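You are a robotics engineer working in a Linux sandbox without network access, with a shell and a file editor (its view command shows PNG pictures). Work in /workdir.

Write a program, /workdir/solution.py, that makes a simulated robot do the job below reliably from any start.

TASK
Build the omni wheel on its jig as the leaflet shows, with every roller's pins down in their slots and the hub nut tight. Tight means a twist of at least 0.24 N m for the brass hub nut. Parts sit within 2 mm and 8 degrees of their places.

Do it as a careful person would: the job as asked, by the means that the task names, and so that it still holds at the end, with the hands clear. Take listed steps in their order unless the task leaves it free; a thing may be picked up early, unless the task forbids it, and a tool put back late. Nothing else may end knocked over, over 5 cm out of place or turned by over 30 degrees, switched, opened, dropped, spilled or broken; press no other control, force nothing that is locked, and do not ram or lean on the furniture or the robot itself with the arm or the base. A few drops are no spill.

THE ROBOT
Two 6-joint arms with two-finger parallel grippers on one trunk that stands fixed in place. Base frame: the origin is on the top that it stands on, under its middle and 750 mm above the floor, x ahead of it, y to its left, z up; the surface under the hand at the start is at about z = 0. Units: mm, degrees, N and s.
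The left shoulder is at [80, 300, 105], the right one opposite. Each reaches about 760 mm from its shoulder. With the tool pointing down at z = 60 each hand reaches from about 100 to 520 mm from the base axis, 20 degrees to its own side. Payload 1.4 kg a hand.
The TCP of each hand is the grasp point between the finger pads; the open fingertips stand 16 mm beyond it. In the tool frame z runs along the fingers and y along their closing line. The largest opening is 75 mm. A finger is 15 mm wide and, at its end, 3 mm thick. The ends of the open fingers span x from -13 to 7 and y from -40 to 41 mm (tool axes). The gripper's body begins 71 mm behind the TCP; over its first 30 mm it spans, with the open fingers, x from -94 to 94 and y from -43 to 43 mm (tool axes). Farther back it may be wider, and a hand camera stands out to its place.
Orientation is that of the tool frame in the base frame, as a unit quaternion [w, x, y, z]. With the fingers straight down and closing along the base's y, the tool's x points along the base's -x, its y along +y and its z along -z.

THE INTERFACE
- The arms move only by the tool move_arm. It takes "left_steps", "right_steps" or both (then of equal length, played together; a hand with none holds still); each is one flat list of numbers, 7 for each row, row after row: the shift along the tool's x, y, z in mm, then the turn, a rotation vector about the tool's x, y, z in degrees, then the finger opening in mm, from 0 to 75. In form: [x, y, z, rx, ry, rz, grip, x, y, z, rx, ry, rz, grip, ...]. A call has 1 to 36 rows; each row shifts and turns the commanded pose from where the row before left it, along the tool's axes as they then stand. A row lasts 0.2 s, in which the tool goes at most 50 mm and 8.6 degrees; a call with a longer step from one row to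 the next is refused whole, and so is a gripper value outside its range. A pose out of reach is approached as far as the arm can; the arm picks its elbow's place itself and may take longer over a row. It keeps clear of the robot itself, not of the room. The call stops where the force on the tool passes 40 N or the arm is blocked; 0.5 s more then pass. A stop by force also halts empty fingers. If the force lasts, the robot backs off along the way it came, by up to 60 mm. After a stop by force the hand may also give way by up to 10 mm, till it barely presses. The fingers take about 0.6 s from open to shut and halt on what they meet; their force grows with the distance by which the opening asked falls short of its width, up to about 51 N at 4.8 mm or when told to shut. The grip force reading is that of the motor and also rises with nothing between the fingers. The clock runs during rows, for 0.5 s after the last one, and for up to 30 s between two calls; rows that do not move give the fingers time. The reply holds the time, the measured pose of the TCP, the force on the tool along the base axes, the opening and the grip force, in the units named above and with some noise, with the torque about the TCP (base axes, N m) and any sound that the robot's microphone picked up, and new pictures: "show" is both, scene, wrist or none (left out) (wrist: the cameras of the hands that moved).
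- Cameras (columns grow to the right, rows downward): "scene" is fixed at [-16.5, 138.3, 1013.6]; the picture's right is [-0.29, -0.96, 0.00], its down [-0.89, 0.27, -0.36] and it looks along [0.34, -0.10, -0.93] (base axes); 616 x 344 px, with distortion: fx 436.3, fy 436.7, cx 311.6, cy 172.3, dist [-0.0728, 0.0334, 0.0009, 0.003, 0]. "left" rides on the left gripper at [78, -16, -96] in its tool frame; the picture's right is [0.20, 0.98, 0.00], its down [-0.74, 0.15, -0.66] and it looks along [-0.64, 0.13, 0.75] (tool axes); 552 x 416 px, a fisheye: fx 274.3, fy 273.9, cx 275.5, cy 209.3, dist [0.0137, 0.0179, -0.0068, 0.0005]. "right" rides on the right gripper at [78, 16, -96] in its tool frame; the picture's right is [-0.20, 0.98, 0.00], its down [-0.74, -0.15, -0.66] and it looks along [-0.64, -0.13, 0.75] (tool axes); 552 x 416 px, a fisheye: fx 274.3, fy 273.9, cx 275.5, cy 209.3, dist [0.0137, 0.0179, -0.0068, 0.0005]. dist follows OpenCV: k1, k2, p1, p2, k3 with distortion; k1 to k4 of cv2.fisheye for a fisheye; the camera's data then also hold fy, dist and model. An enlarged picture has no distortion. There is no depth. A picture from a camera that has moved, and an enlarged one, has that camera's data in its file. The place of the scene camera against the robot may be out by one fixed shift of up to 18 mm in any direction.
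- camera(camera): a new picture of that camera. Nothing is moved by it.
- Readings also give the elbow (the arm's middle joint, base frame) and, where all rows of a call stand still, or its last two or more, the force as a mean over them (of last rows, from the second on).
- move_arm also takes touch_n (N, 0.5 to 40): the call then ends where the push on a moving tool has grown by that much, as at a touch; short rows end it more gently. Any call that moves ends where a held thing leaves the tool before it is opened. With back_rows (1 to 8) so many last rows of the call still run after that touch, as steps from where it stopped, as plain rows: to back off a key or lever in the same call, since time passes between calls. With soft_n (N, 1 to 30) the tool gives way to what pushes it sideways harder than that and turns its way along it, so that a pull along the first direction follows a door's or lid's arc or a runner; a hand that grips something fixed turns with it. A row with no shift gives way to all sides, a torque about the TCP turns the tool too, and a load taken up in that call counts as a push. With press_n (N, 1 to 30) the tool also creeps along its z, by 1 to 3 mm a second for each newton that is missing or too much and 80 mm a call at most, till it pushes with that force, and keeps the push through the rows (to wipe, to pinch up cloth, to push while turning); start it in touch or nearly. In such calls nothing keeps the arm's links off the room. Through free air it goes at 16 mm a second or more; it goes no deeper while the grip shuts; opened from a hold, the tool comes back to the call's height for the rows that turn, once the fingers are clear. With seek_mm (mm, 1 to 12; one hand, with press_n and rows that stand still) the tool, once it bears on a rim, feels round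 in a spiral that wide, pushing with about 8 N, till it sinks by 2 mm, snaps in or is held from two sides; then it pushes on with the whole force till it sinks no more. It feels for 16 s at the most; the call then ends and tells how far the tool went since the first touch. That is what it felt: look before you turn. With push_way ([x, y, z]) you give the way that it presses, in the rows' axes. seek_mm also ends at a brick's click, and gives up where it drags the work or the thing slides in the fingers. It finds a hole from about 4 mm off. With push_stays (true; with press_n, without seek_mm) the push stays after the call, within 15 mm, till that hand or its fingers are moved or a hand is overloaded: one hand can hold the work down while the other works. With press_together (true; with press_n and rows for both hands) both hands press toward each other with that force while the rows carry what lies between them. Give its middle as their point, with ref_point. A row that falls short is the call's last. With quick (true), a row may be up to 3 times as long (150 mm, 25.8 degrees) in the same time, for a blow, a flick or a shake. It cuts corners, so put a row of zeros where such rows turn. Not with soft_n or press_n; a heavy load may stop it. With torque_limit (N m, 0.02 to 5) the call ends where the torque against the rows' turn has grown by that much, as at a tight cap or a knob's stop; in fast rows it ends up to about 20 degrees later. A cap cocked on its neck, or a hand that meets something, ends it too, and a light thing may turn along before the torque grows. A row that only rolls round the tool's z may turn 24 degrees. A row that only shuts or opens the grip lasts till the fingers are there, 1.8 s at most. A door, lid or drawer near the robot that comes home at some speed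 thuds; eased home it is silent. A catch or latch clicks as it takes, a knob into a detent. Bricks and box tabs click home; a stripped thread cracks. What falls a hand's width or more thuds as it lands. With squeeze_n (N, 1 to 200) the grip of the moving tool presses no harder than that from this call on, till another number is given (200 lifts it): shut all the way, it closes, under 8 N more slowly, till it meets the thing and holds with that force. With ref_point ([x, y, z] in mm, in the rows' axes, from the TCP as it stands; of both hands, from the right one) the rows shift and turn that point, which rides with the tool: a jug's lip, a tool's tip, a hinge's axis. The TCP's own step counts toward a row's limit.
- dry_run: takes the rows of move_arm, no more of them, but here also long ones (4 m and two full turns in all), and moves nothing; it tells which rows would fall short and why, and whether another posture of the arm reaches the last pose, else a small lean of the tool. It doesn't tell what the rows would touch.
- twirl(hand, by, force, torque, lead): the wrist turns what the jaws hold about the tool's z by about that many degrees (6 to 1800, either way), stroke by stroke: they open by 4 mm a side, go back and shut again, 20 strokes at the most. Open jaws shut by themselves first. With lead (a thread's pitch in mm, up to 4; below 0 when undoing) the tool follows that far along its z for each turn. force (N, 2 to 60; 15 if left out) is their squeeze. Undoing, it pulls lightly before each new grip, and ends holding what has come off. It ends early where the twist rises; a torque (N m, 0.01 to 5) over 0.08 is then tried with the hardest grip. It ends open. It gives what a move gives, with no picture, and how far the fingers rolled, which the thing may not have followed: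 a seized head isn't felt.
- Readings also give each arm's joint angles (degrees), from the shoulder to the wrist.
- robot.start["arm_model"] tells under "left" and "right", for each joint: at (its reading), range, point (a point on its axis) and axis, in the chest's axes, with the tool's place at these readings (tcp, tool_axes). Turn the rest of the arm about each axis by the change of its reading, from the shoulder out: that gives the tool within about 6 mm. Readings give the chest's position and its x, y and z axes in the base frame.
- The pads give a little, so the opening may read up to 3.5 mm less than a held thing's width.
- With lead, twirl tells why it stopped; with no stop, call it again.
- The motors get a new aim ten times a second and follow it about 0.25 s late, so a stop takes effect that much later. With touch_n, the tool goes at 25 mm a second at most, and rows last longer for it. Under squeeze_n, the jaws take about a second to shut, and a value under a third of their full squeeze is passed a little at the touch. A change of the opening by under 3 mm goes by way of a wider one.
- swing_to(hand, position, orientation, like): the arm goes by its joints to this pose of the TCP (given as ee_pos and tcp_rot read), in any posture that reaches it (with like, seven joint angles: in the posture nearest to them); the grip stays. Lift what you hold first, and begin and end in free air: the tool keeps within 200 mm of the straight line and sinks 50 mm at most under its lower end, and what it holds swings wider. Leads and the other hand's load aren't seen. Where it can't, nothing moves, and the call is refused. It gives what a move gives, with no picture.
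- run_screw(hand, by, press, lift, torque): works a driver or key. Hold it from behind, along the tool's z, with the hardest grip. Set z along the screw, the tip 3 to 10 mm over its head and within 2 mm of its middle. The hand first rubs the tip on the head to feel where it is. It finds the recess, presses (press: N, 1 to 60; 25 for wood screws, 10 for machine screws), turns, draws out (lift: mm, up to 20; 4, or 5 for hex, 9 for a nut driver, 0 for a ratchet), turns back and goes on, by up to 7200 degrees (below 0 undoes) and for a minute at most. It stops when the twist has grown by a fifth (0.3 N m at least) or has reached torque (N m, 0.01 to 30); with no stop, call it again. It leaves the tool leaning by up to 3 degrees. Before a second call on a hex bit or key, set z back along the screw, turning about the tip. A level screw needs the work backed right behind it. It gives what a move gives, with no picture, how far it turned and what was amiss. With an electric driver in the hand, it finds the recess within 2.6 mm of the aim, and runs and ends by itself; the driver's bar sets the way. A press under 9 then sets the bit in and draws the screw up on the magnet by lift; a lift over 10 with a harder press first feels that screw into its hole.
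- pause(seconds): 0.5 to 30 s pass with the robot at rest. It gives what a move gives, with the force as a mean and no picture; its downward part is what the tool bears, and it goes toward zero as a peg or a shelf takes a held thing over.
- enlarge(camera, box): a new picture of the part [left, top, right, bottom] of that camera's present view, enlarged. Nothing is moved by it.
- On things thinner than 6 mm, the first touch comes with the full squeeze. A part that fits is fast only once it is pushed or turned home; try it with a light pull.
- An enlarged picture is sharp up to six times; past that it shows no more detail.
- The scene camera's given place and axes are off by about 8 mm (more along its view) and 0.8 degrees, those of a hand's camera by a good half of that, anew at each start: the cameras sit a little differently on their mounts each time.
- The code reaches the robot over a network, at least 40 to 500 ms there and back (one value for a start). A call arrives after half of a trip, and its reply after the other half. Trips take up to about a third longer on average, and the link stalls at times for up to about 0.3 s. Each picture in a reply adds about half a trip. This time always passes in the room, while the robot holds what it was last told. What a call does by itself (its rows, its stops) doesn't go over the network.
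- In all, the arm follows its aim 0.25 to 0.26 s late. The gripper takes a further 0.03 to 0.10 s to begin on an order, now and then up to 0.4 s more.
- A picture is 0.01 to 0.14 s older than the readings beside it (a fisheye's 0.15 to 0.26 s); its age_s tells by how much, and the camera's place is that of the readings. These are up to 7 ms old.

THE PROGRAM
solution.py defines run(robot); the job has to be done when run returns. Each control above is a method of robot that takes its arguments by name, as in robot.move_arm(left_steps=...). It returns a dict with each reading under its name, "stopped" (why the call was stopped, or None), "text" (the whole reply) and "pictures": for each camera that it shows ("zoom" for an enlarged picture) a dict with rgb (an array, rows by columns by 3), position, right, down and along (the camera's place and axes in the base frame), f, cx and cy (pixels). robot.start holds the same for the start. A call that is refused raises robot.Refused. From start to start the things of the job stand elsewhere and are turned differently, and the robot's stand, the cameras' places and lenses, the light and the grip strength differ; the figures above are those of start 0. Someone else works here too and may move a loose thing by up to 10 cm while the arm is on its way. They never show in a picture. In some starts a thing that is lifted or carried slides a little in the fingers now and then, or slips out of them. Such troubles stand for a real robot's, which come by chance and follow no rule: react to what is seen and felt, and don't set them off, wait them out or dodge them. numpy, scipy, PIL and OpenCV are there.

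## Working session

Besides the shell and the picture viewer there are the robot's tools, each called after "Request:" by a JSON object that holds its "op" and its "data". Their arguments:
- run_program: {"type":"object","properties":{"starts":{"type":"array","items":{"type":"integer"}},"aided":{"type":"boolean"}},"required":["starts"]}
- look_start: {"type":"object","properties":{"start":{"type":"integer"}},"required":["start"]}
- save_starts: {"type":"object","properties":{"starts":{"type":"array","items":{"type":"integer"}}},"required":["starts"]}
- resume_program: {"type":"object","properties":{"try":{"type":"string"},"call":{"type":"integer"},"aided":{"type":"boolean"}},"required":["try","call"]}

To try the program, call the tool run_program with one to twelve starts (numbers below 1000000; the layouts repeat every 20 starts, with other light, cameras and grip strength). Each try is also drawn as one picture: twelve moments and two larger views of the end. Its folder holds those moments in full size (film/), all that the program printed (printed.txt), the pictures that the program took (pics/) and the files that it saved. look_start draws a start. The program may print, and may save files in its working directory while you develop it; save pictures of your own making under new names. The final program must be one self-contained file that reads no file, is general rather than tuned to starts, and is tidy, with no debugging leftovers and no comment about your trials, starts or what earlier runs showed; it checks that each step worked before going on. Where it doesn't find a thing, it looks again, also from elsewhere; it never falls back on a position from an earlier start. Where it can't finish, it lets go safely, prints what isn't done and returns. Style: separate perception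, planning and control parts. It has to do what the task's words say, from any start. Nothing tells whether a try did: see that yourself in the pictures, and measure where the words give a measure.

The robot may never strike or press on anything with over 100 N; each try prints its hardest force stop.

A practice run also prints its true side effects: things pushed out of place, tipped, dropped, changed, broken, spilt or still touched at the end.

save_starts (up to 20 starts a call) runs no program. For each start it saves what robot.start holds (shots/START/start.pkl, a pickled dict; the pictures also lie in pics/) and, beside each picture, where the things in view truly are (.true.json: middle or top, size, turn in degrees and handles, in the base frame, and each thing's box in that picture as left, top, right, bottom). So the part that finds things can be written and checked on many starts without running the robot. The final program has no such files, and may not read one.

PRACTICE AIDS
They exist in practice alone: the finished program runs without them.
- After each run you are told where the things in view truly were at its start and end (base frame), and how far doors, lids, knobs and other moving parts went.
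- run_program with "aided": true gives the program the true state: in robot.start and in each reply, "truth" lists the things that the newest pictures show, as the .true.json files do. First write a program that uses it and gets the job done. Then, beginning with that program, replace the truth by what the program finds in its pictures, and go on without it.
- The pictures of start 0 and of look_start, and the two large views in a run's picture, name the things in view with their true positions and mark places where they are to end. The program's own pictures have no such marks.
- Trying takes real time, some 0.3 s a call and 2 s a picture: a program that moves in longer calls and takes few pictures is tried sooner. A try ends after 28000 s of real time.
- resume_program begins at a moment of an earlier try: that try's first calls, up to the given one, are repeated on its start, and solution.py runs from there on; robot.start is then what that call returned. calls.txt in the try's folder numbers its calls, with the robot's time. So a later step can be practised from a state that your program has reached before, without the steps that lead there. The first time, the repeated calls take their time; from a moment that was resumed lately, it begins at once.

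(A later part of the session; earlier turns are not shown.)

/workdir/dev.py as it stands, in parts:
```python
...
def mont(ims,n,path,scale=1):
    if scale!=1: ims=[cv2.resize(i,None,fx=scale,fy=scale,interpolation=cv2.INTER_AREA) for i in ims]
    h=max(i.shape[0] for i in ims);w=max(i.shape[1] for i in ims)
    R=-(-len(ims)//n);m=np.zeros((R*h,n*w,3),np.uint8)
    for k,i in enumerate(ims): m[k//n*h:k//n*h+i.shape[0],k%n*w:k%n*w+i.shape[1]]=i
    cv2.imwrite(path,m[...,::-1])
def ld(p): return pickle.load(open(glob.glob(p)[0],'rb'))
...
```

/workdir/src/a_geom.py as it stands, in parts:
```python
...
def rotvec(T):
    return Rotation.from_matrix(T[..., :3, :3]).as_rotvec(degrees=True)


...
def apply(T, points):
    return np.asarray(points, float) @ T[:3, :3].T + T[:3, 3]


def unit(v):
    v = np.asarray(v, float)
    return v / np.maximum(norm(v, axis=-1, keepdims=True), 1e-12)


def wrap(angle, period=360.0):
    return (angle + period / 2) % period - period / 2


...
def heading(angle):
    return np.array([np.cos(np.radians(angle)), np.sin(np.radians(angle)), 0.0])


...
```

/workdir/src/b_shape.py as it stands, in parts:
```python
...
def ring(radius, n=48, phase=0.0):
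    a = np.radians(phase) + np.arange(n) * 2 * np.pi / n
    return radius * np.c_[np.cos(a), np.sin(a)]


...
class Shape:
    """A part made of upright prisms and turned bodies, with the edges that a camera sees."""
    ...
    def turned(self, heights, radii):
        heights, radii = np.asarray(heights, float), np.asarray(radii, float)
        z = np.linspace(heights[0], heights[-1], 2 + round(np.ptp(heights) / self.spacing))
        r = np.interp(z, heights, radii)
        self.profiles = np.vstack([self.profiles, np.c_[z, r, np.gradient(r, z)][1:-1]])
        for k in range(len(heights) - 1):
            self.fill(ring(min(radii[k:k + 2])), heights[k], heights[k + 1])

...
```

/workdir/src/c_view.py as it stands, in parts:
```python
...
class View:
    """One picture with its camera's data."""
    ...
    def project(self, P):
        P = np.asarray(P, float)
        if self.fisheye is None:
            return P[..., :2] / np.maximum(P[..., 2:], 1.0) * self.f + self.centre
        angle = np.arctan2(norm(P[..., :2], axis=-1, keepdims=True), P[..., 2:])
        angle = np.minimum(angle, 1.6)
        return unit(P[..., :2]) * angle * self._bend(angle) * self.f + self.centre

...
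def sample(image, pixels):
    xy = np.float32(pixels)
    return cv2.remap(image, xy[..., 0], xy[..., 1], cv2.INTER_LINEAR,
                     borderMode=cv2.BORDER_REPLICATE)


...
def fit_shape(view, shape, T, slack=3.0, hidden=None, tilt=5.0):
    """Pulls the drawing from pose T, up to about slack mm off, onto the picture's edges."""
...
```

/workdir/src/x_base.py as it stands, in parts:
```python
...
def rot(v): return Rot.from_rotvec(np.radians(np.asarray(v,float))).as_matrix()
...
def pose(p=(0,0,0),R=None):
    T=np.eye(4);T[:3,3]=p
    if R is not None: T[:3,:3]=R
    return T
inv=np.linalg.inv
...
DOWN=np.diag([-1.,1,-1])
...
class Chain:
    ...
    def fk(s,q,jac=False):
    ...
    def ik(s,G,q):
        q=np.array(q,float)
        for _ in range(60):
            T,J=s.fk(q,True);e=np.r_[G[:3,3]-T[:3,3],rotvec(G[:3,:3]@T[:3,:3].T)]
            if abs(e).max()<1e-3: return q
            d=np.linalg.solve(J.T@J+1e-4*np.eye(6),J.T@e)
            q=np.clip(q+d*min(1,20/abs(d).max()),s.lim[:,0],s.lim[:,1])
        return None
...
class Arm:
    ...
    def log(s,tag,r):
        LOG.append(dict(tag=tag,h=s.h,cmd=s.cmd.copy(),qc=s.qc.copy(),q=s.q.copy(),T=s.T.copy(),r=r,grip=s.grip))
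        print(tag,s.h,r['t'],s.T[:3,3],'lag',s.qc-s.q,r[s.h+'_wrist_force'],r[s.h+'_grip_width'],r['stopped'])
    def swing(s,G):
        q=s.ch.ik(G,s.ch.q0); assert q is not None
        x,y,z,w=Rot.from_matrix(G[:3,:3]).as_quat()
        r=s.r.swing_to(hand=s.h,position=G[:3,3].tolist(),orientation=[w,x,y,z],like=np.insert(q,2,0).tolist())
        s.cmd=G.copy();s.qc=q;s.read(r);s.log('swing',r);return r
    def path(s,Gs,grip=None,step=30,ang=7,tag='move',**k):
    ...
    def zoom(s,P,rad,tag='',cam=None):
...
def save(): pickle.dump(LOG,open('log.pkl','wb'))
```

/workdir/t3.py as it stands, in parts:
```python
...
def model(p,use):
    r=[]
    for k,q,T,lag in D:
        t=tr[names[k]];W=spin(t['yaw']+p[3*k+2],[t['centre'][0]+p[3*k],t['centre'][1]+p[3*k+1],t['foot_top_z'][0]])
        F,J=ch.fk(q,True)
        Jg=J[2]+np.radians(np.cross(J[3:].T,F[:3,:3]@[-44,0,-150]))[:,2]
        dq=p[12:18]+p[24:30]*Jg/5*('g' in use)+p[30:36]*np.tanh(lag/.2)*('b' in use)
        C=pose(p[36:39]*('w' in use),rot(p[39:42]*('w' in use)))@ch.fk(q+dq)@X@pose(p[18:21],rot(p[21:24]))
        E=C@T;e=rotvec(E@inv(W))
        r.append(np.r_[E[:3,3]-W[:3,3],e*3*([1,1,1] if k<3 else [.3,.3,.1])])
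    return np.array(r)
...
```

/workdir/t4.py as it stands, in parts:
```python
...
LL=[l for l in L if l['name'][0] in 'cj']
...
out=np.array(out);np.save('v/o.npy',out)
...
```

View /workdir/v/a.png

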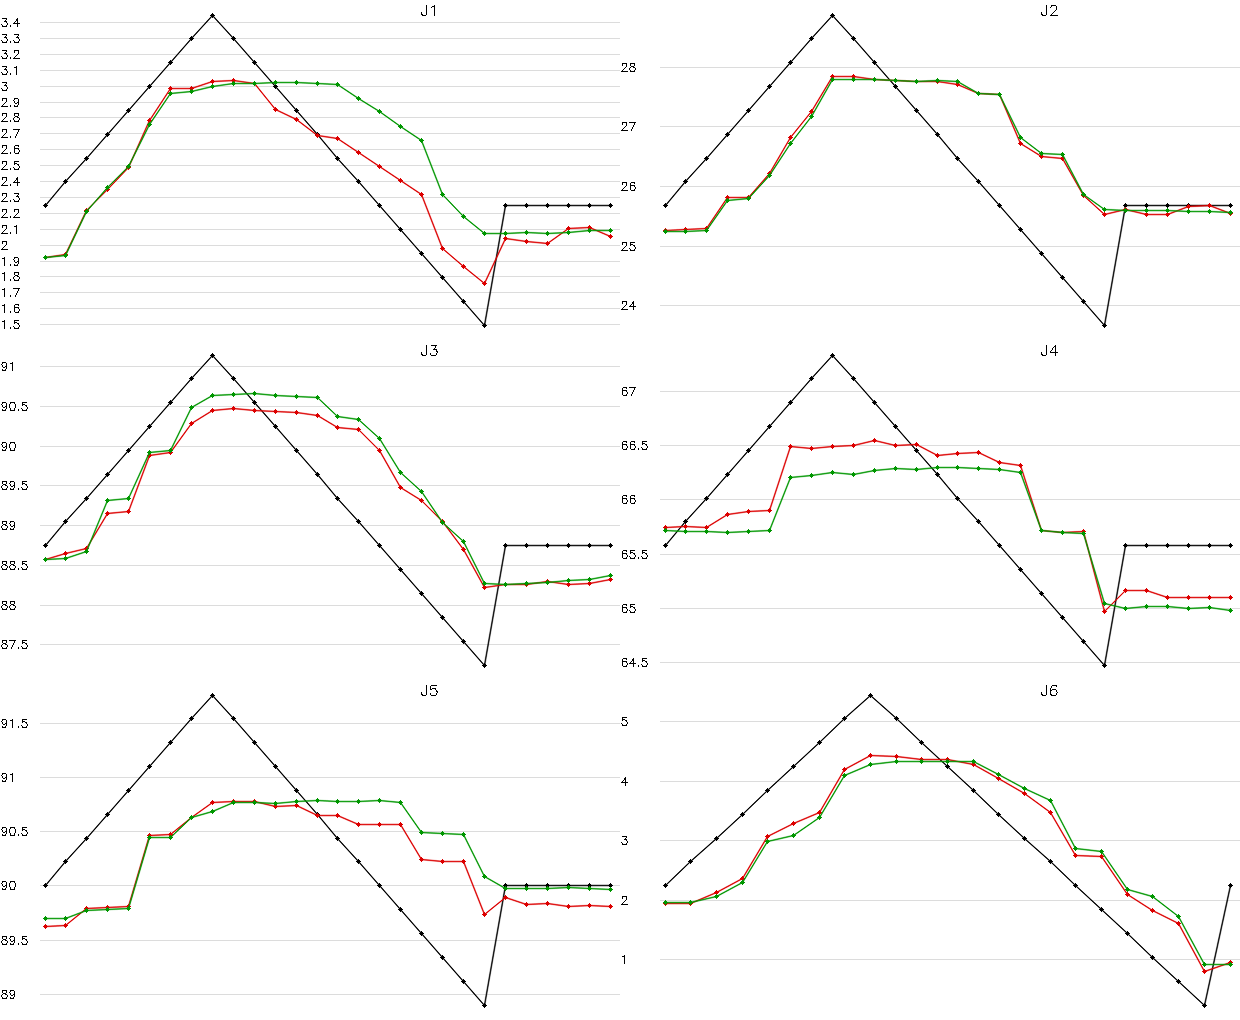

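View /workdir/v/b.png

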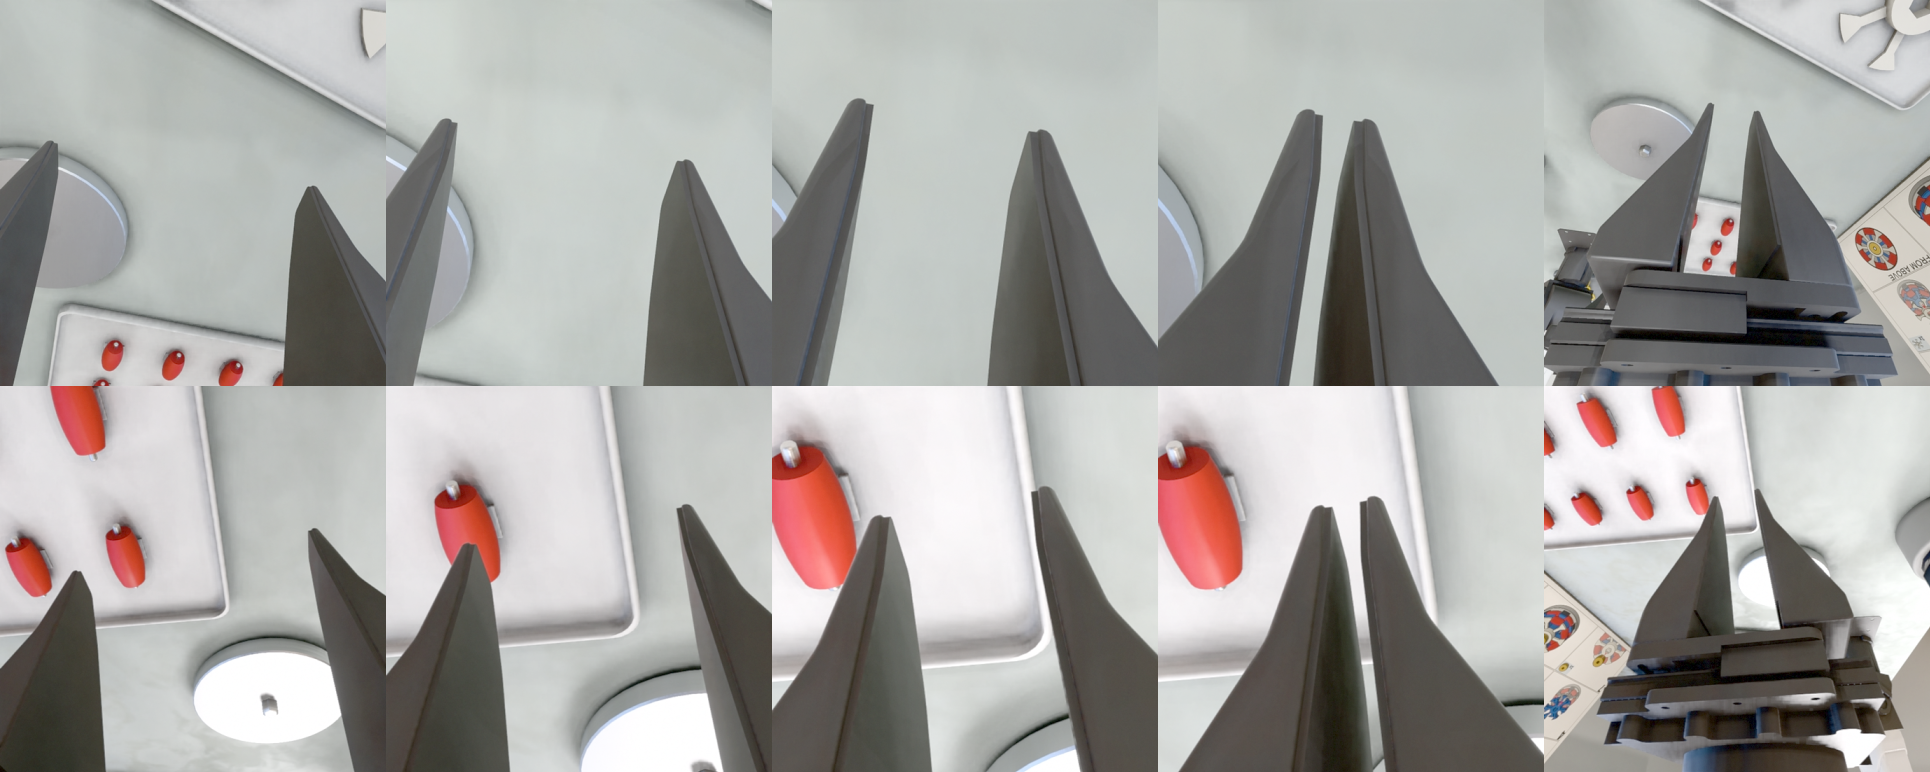

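View /workdir/v/c.png

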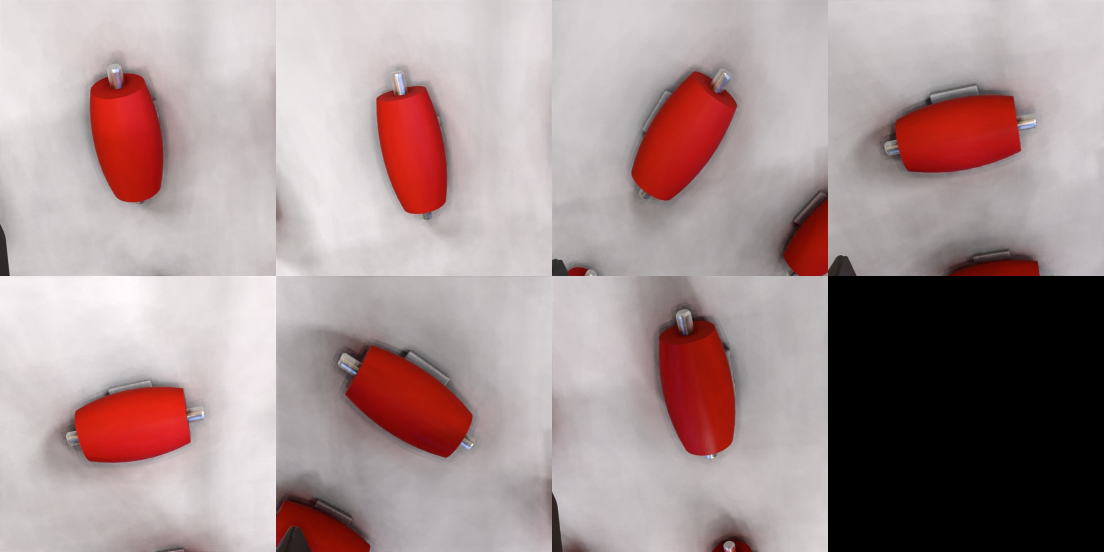

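```bash
cd /workdir; cat > src/x3.py <<'EOF'
def run(robot):
    try: go(robot)
    finally: save()
def go(robot):
    L=Arm(robot,'left')
    tr={t['name'].split()[1]:t for t in robot.start['truth']}
    c=np.array(tr['cover']['centre'],float)
    L.swing(pose(c+[20,0,90],DOWN))
    L.path([pose(c+[20,0,55],DOWN)]*4)
    L.zoom(c,75,'cover');q0=L.qc.copy();rng=np.random.default_rng(0)
    A=np.array([1.8,4.5,3,-3,3,3])
    for name,prof in (('jB1',[1,1,0]),('jB3',[1,1,.67,.33,0]),('jB5',[1,1,.5,.35,.2,.1,0]),('jD',[.9,-.8,.7,-.6,.52,-.45,.39,-.34,.3,-.26,.22,-.19,.16,-.13,.1,-.07,0])):
        for i in range(14):
            q=q0+rng.uniform(-.3,.3,6)
            L.path([L.ch.fk(q-A*k) for k in prof+[0,0]],step=50,ang=8.5);L.zoom(c,75,name)
    for s in (1,-1):
        for a in np.r_[np.repeat(np.arange(.25,.7,.05),2)]:
            q=L.q.copy()+[0,-.4,0,0,0,0]
            L.path([L.ch.fk(q+A*k*s) for k in [a,0,0]],step=50,ang=8.5);L.zoom(c,75,'jP%.2f'%(a*s))
    L.path([pose([300,200,140],DOWN)]*3);r=robot.camera(camera='left')
EOF
cat src/x_base.py src/x3.py | sed 's/^        print(tag,s.h/        if 0: print(tag,s.h/' > solution.py
```

```text
(no output)
```

Request:
{"op": "run_program", "data": {"starts": [6], "aided": true}}

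```text
start 6: the program ran to its end; ended at 295 s after 189 calls; force stops 0; side effects: none; picture: runs/006_start6/film.png
truly, at the start (base frame, mm): steel wheel jig middle [233.0, 100.0, 13.0], turned -123.0 degrees; grey hub plate middle [253.0, 332.0, 34.0], turned -97.0 degrees; blue middle plate middle [322.0, 456.0, 15.0], turned -83.0 degrees; white cover plate middle [394.0, 317.0, 11.0], turned -107.0 degrees; red roller middle [253.0, -69.0, 14.0], turned -180.0 degrees; red roller middle [253.0, -151.0, 14.0], turned -180.0 degrees; red roller middle [254.0, -233.0, 14.0], turned -180.0 degrees; red roller middle [315.0, -69.0, 14.0], turned -180.0 degrees; red roller middle [315.0, -151.0, 14.0], turned -180.0 degrees; red roller middle [316.0, -233.0, 14.0], turned -180.0 degrees; red roller middle [377.0, -68.0, 14.0], turned -180.0 degrees; red roller middle [377.0, -150.0, 14.0], turned -180.0 degrees; red roller middle [378.0, -232.0, 14.0], turned -180.0 degrees; red roller middle [439.0, -68.0, 14.0], turned -180.0 degrees; red roller middle [439.0, -150.0, 14.0], turned -180.0 degrees; red roller middle [440.0, -232.0, 14.0], turned -180.0 degrees
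truly, at the end (base frame, mm): steel wheel jig middle [233.0, 100.0, 13.0], turned -123.0 degrees; grey hub plate middle [253.0, 332.0, 34.0], turned -97.0 degrees; blue middle plate middle [322.0, 456.0, 15.0], turned -83.0 degrees; white cover plate middle [394.0, 317.0, 11.0], turned -107.0 degrees; red roller middle [253.0, -69.0, 14.0], turned -180.0 degrees; red roller middle [253.0, -151.0, 14.0], turned -180.0 degrees; red roller middle [254.0, -233.0, 14.0], turned -180.0 degrees; red roller middle [315.0, -69.0, 14.0], turned -180.0 degrees; red roller middle [315.0, -151.0, 14.0], turned -180.0 degrees; red roller middle [316.0, -233.0, 14.0], turned -180.0 degrees; red roller middle [377.0, -68.0, 14.0], turned -180.0 degrees; red roller middle [377.0, -150.0, 14.0], turned -180.0 degrees; red roller middle [378.0, -232.0, 14.0], turned -180.0 degrees; red roller middle [439.0, -68.0, 14.0], turned -180.0 degrees; red roller middle [439.0, -150.0, 14.0], turned -180.0 degrees; red roller middle [440.0, -232.0, 14.0], turned -180.0 degrees
```

```bash
cd /workdir; sed -e 's/005/006/; s/shots\/4/shots\/6/g' -e '/^import matplotlib/,$d' t4.py > t5.py; cat >> t5.py <<'EOF'
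N=np.array([l['name'] for l in LL])
for n in ('jB1','jB3','jB5','jD'):
    o=out[N==n];e=o[:,2]-o[:,0];print(n,'true-cmd',e.mean(0),e.std(0),'read-cmd',(o[:,1]-o[:,0]).mean(0),'pos',np.std([ch.fk(a[2])[:3,3]-ch.fk(a[0])[:3,3] for a in o],0))
for i,n in enumerate(N):
    if n.startswith('jP'): print(n,out[i,2]-out[i-1,2])
EOF
python3 t5.py
```

```text
[389.5  316.33  12.1 ] [394.0, 317.0, 11.0] [-0.6   3.19  0.83]
jB1 true-cmd [-0.75 -0.94 -0.65  0.86 -0.8  -0.89] [0.1  0.18 0.27 0.2  0.14 0.11] read-cmd [-0.4  -0.86 -0.75  0.86 -0.77 -0.73] pos [0.5  0.66 0.8 ]
jB3 true-cmd [-0.71 -1.06 -0.7   0.85 -0.74 -0.84] [0.08 0.14 0.2  0.2  0.08 0.13] read-cmd [-0.38 -0.99 -0.81  0.86 -0.72 -0.7 ] pos [0.61 0.4  0.47]
jB5 true-cmd [-0.83 -1.19 -1.02  1.06 -0.78 -0.93] [0.06 0.13 0.21 0.19 0.1  0.1 ] read-cmd [-0.48 -1.11 -1.11  1.08 -0.77 -0.78] pos [0.4  0.38 0.81]
jD true-cmd [-0.27 -0.23  0.43  0.01  0.15 -0.06] [0.07 0.18 0.23 0.15 0.06 0.05] read-cmd [-0.07 -0.04  0.07  0.14  0.07  0.03] pos [0.59 0.41 1.2 ]
jP0.25 [ 0.   -0.02  0.02 -0.03 -0.   -0.  ]
jP0.25 [-0.    0.   -0.    0.01 -0.01 -0.01]
jP0.30 [ 0.01 -0.01  0.01 -0.01  0.02  0.1 ]
jP0.30 [ 0.   -0.01  0.01 -0.01  0.    0.02]
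jP0.35 [ 0.   -0.02  0.25 -0.11  0.    0.04]
jP0.35 [ 0.    0.02 -0.05  0.03  0.02  0.01]
jP0.40 [ 0.01 -0.01  0.01 -0.01  0.03  0.13]
jP0.40 [-0.   -0.   -0.01 -0.    0.02  0.05]
jP0.45 [ 0.01 -0.    0.   -0.03  0.07  0.18]
jP0.45 [ 0.01 -0.02  0.14 -0.05  0.04  0.15]
jP0.50 [ 0.    0.01 -0.02  0.    0.04  0.09]
jP0.50 [-0.    0.06 -0.04  0.03  0.17  0.18]
jP0.55 [ 0.    0.08  0.02 -0.04  0.19  0.17]
jP0.55 [-0.   -0.03  0.4  -0.18  0.16  0.2 ]
jP0.60 [ 0.    0.01  0.46 -0.28  0.26  0.26]
jP0.60 [-0.    0.24 -0.   -0.    0.33  0.27]
jP0.65 [ 0.03  0.09  0.53 -0.36  0.31  0.32]
jP0.65 [ 0.    0.27  0.14 -0.1   0.19  0.21]
jP-0.25 [-0.    0.01 -0.05  0.03  0.02  0.01]
jP-0.25 [-0.01 -0.02  0.01 -0.01  0.    0.01]
jP-0.30 [-0.01 -0.01 -0.    0.01 -0.02 -0.02]
jP-0.30 [-0.   -0.   -0.    0.01  0.   -0.05]
jP-0.35 [ 0.01 -0.01  0.   -0.01  0.02 -0.08]
jP-0.35 [-0.02 -0.02  0.   -0.   -0.04 -0.02]
jP-0.40 [ 0.01 -0.   -0.01  0.04  0.02 -0.  ]
jP-0.40 [-0.   -0.02  0.01 -0.01 -0.01 -0.12]
jP-0.45 [-0.01  0.   -0.03  0.11 -0.03 -0.13]
jP-0.45 [ 0.01  0.   -0.04  0.09  0.   -0.06]
jP-0.50 [-0.01 -0.   -0.04  0.14 -0.15 -0.19]
jP-0.50 [ 0.01 -0.02 -0.02  0.13 -0.04 -0.13]
jP-0.55 [-0.   -0.07 -0.    0.19 -0.16 -0.26]
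jP-0.55 [-0.   -0.38 -0.05  0.01 -0.12 -0.19]
jP-0.60 [-0.04 -0.36 -0.04  0.08 -0.2  -0.31]
jP-0.60 [-0.12 -0.21 -0.08  0.24 -0.17 -0.29]
jP-0.65 [-0.13 -0.26 -0.15  0.29 -0.21 -0.36]
jP-0.65 [-0.07 -0.36 -0.08  0.38 -0.15 -0.28]
```

```bash
cd /workdir; cat > t6.py <<'EOF'
from cad import *
from scipy.optimize import least_squares, minimize
TIP=np.array([5.,1.7,14.5])
def tips(view,X,width):
    out=[]
    down=unit(np.cross([0,1,0],(TIP-X[:3,3])*[1,0,1]));down*=-np.sign(down[2])
    s=np.arange(-16,16,.1)
    for side in (-1,1):
        c=TIP*[1,0,1]+[0,side*(width/2+TIP[1]),0]
        G=c+s[:,None,None]*down+s[None,:,None]*np.array([0,1.,0])
        px=view.project(apply(inv(X),G));im=sample(view.rgb,px).max(2).astype(np.float32)
        dark=im<(np.percentile(im,3)+np.percentile(im,60))/2
        n,lab,st,_=cv2.connectedComponentsWithStats(np.uint8(dark))
        ks=[k for k in range(1,n) if st[k,1]+st[k,3]==len(s) and st[k,3]>40]
        k=min(ks,key=lambda k:abs(np.flatnonzero(lab[st[k,1]]==k).mean()-160))
        top=st[k,1];row=np.flatnonzero(lab[top+15]==k);r2=np.flatnonzero(lab[top+40]==k)
        p=c+s[top]*down+[0,-16+row.mean()*.1,0]
        out.append((side,width,apply(inv(X),p),len(row),len(r2)))
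    return out
for run,st,h in (('004',0,'left'),('005',4,'left'),('005',4,'right')):
    A=[l for l in ld(f'runs/{run}*/log.pkl') if l['tag']=='pic' and l['h']==h];S=ld(f'shots/{st}/start.pkl');ch=xb.Chain(S['arm_model'][h],np.array([0,0,105.]))
    Xs=np.array([inv(ch.fk(l['q']))@View(l['pic']).read for l in A]);X=pose(np.mean(Xs[:,:3,3],0),rot(np.mean(rotvec(Xs),0)));print(h,X[:3,3],rotvec(X))
    O=[o for l in A if l['name']=='fing' and l['width']>15 for o in tips(View(l['pic']),X,l['width'])]
    print([(o[0],o[1],o[3],o[4]) for o in O])
    def r(p):
        Y=pose(X[:3,3]+p[:3],rot(p[3:6])@X[:3,:3])
        return np.r_[np.ravel([(unit(apply(inv(Y),[TIP[0],s*(w/2+p[6]),TIP[2]]))-unit(c))*140/.1 for s,w,c,_,_ in O]),p[3:6]/.5]
    s=least_squares(r,np.r_[np.zeros(6),1.7]);print(s.x,'in cam axes',X[:3,:3].T@s.x[:3],abs(s.fun).max()*.1)
    Y=pose(X[:3,3]+s.x[:3],rot(s.x[3:6])@X[:3,:3])
    if run=='005' and h=='left':
        l=[l for l in A if l['name']=='fingw'][0];v=View(l['pic']);g=np.uint8(255*(v.rgb/255)**.45)
        def rect(f,xs,zs):
            G=np.array([[f(x,z) for x in xs] for z in zs]);im=sample(g,v.project(apply(inv(Y),G))).copy()
            for i,x in enumerate(xs):
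                if abs(x/10-round(x/10))<1e-6: im[::3,i]=(255,0,0) if abs(x)<.01 else (0,200,0)
            for i,x in enumerate(zs):
                if abs(x/10-round(x/10))<1e-6: im[i,::3]=(255,0,0) if abs(x)<.01 else (0,200,0)
            return im
        ims=[rect(lambda x,z:[x,10,z],np.arange(-70,20,.2),np.arange(-80,25,.2)),rect(lambda y,z:[5,y+10,z],np.arange(-60,40,.2),np.arange(-80,25,.2))]
mont(ims,2,'v/a.png')
def bld(g):
    S=Shape(-23,23,22.5,0,.7);z=np.linspace(-g[0],g[0],15)
    S.turned(z,9.5-(9.5-g[1])*(z/g[0])**2)
    for s in (1,-1): S.rim(ring(g[1],60),s*g[0],s*UP)
    return S
V=[View(l['pic']) for l in A if l['name']=='roller'];Ts=[]
for v in V:
    T=inv(v.read)@pose([317,-167,13.5],rot([90,0,0]));m=(v.rgb[...,0]>1.8*v.rgb[...,1]);n,lab,st,ce=cv2.connectedComponentsWithStats(np.uint8(m));T[:3,3]=v.ray(ce[1+st[1:,4].argmax()])*norm(T[:3,3])
    Ts.append(fit_shape(v,bld([16.5,7.1]),T,2.5).T)
for l in (16.2,16.35,16.5,16.65):
    for re in (7,7.1,7.2):
        S=bld([l,re]);F=[fit_shape(v,S,T,.5) for v,T in zip(V,Ts)];print(l,re,round(np.mean([f.support for f in F]),3),end=' | ')
    print()
S=bld([16.4,7.1]);ims=[]
for v,T in list(zip(V,Ts))[3:5]:
    T=fit_shape(v,S,T,.5).T;e=inv(T)[:3,3];u=unit(np.cross(e,UP))
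    G=np.arange(12,26,.025)[None,:,None]*UP*np.sign(e[2])+np.arange(-5,5,.025)[:,None,None]*u;im=sample(v.rgb,v.project(apply(T,G))).copy();im[::40,::4]=0;im[::4,::40]=0;ims.append(im)
mont(ims,2,'v/b.png')
EOF
python3 t6.py
```

```text
left [ 78.46 -16.46 -97.29] [-34.31 -27.97  74.69]
[(-1, 75.2, 37, 116), (1, 75.2, 22, 11), (-1, 50.1, 35, 129), (1, 50.1, 57, 111), (-1, 36.1, 34, 42), (1, 36.1, 42, 69), (-1, 25.1, 35, 43), (1, 25.1, 20, 52), (-1, 19.0, 35, 43), (1, 19.0, 21, 51)]
[  1.83 -12.96  -1.98  -4.04  -0.     4.39   4.88] in cam axes [-12.32  -2.04  -4.39] 5.44976865753595
left [ 78.57 -16.05 -97.03] [-34.27 -27.99  74.72]
[(-1, 75.2, 44, 127), (1, 75.2, 49, 80), (-1, 39.7, 38, 52), (1, 39.7, 43, 67), (-1, 20.1, 36, 46), (1, 20.1, 42, 60)]
[-9.04  5.16  7.75 -0.09 -0.    0.33  1.74] in cam axes [ 3.24  2.38 12.34] 0.1805069528886294
right [ 78.2   16.03 -96.87] [-29.46 -36.24  96.85]
[(-1, 75.1, 45, 76), (1, 75.1, 38, 56), (-1, 40.1, 40, 64), (1, 40.1, 33, 44), (-1, 20.1, 39, 59), (1, 20.1, 5, 9)]
[-5.35 -0.64 -3.62 -0.97  0.    1.49  1.55] in cam axes [0.46 6.42 0.79] 9.649244728260603
16.2 7 0.975 | 16.2 7.1 0.972 | 16.2 7.2 0.963 | 
16.35 7 0.976 | 16.35 7.1 0.983 | 16.35 7.2 0.991 | 
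16.5 7 0.931 | 16.5 7.1 0.965 | 16.5 7.2 0.968 | 
16.65 7 0.881 | 16.65 7.1 0.876 | 16.65 7.2 0.888 | 
```

View /workdir/v/a.png

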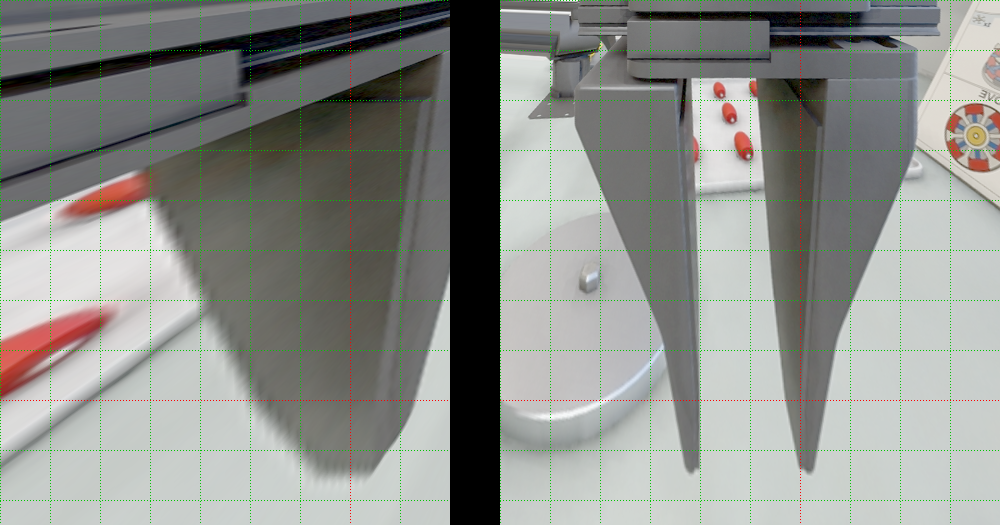

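View /workdir/v/b.png

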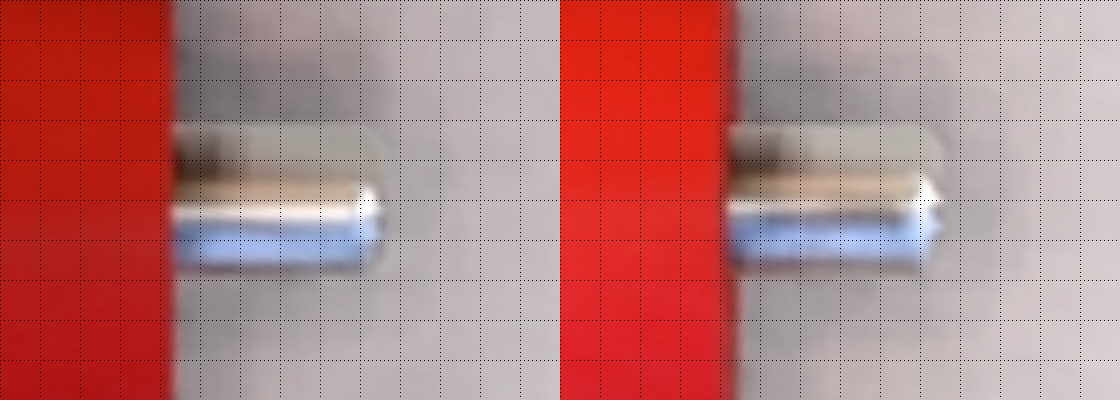

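```bash
cd /workdir; cat > t7.py <<'EOF'
from cad import *
seen={}
for r in ('004','005','006'):
    for l in ld(f'runs/{r}*/log.pkl'):
        for t in (l.get('truth') or []):
            if t['name']!='red roller' and 'plate' not in t['name'].split()[-1:] and 'jig' not in t['name']: seen[r,t['name']]=t
for k,t in seen.items(): print(k,t['centre'],t['size'],t['yaw'],t['tilt'],t['foot_top_z'])
ims=[]
for i in range(20):
    s=ld(f'shots/{i}/start.pkl');v=View(s['pictures']['scene']);p=s['pictures']['scene']
    G=np.array([[[x,y,0] for y in np.arange(650,-450,-2.5)] for x in np.arange(750,0,-2.5)]);C=apply(inv(v.read),G)
    px=cv2.projectPoints(C.reshape(-1,3),np.zeros(3),np.zeros(3),np.array([[p['f'],0,p['cx']],[0,p['fy'],p['cy']],[0,0,1]]),p['dist'])[0].reshape(*G.shape[:2],2)
    im=sample(v.rgb,px).copy();im[20::40,::3]=(255,255,0);im[::3,20::40]=(255,255,0);im[100]=(255,0,0);cv2.putText(im,str(i),(5,20),0,.7,(255,0,255),2);ims.append(im)
mont(ims,4,'v/a.png')
ch=xb.Chain(s['arm_model']['right'],np.array([0,0,105.]))
for D in (470,511):
  for a in (0,15,30,45,60,90,120,150,180):
    best=[]
    for psi in (-20,-10,0,5,10):
      for phi in (-25,-20,-15,-10,0,10,15,20,25):
        for flip in (1,-1):
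            n=heading(a);t=heading(a+90);R=rot(n*phi)@rot(-t*psi)@rot([0,0,a+90*flip])@DOWN
            G=pose(np.array([60+D,-300,29+6])+50*n,R)@pose([0,0,-11])
            if abs(wrap(a+90*flip))>125: continue
            q=ch.ik(G,[0,50,130,50,90,-wrap(a+90*flip)])
            if q is not None and q[2]<166: best.append((q[2],psi,phi,flip))
    best.sort();ok=[b for b in best if b[0]<135];print(D,a,np.round(best[:1]),np.round(min(ok,key=lambda b:np.hypot(b[1],b[2]))) if ok else None)
EOF
python3 t7.py
```

```text
470 0 [[24.  5. 10. -1.]] [27.  5.  0. -1.]
470 15 [[27. 10. 10. -1.]] [41.  5.  0.  1.]
470 30 [[31. 10.  0. -1.]] [33.  0.  0.  1.]
470 45 [[ 25. -10. -25.  -1.]] [ 38.   5. -10.  -1.]
470 60 [[ 30.   0. -10.  -1.]] [ 30.   0. -10.  -1.]
470 90 [[ 41. -20. -10.  -1.]] [ 51.   0. -10.  -1.]
470 120 [[ 36. -20.  10.  -1.]] [41.  0.  0. -1.]
470 150 [[ 48. -10.  25.  -1.]] [63.  0.  0. -1.]
470 180 [[ 55.  10. -15.   1.]] [76.  0.  0.  1.]
511 0 [] None
511 15 [[ 24.  10. -25.  -1.]] [ 32.  10. -10.   1.]
511 30 [[ 29.   0. -20.   1.]] [34. 10.  0.  1.]
511 45 [[ 23.   5. -20.  -1.]] [ 26.  10. -15.  -1.]
511 60 [[ 23.   0. -20.  -1.]] [ 33.  10. -15.  -1.]
511 90 [[ 30. -10. -15.  -1.]] [ 37.   0. -15.  -1.]
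511 120 [[ 29.   5. -10.  -1.]] [ 40.   0. -10.  -1.]
511 150 [[ 34. -10.  15.  -1.]] [35.  0.  0. -1.]
511 180 [[42.  5. 10. -1.]] [58.  0.  0.  1.]
```

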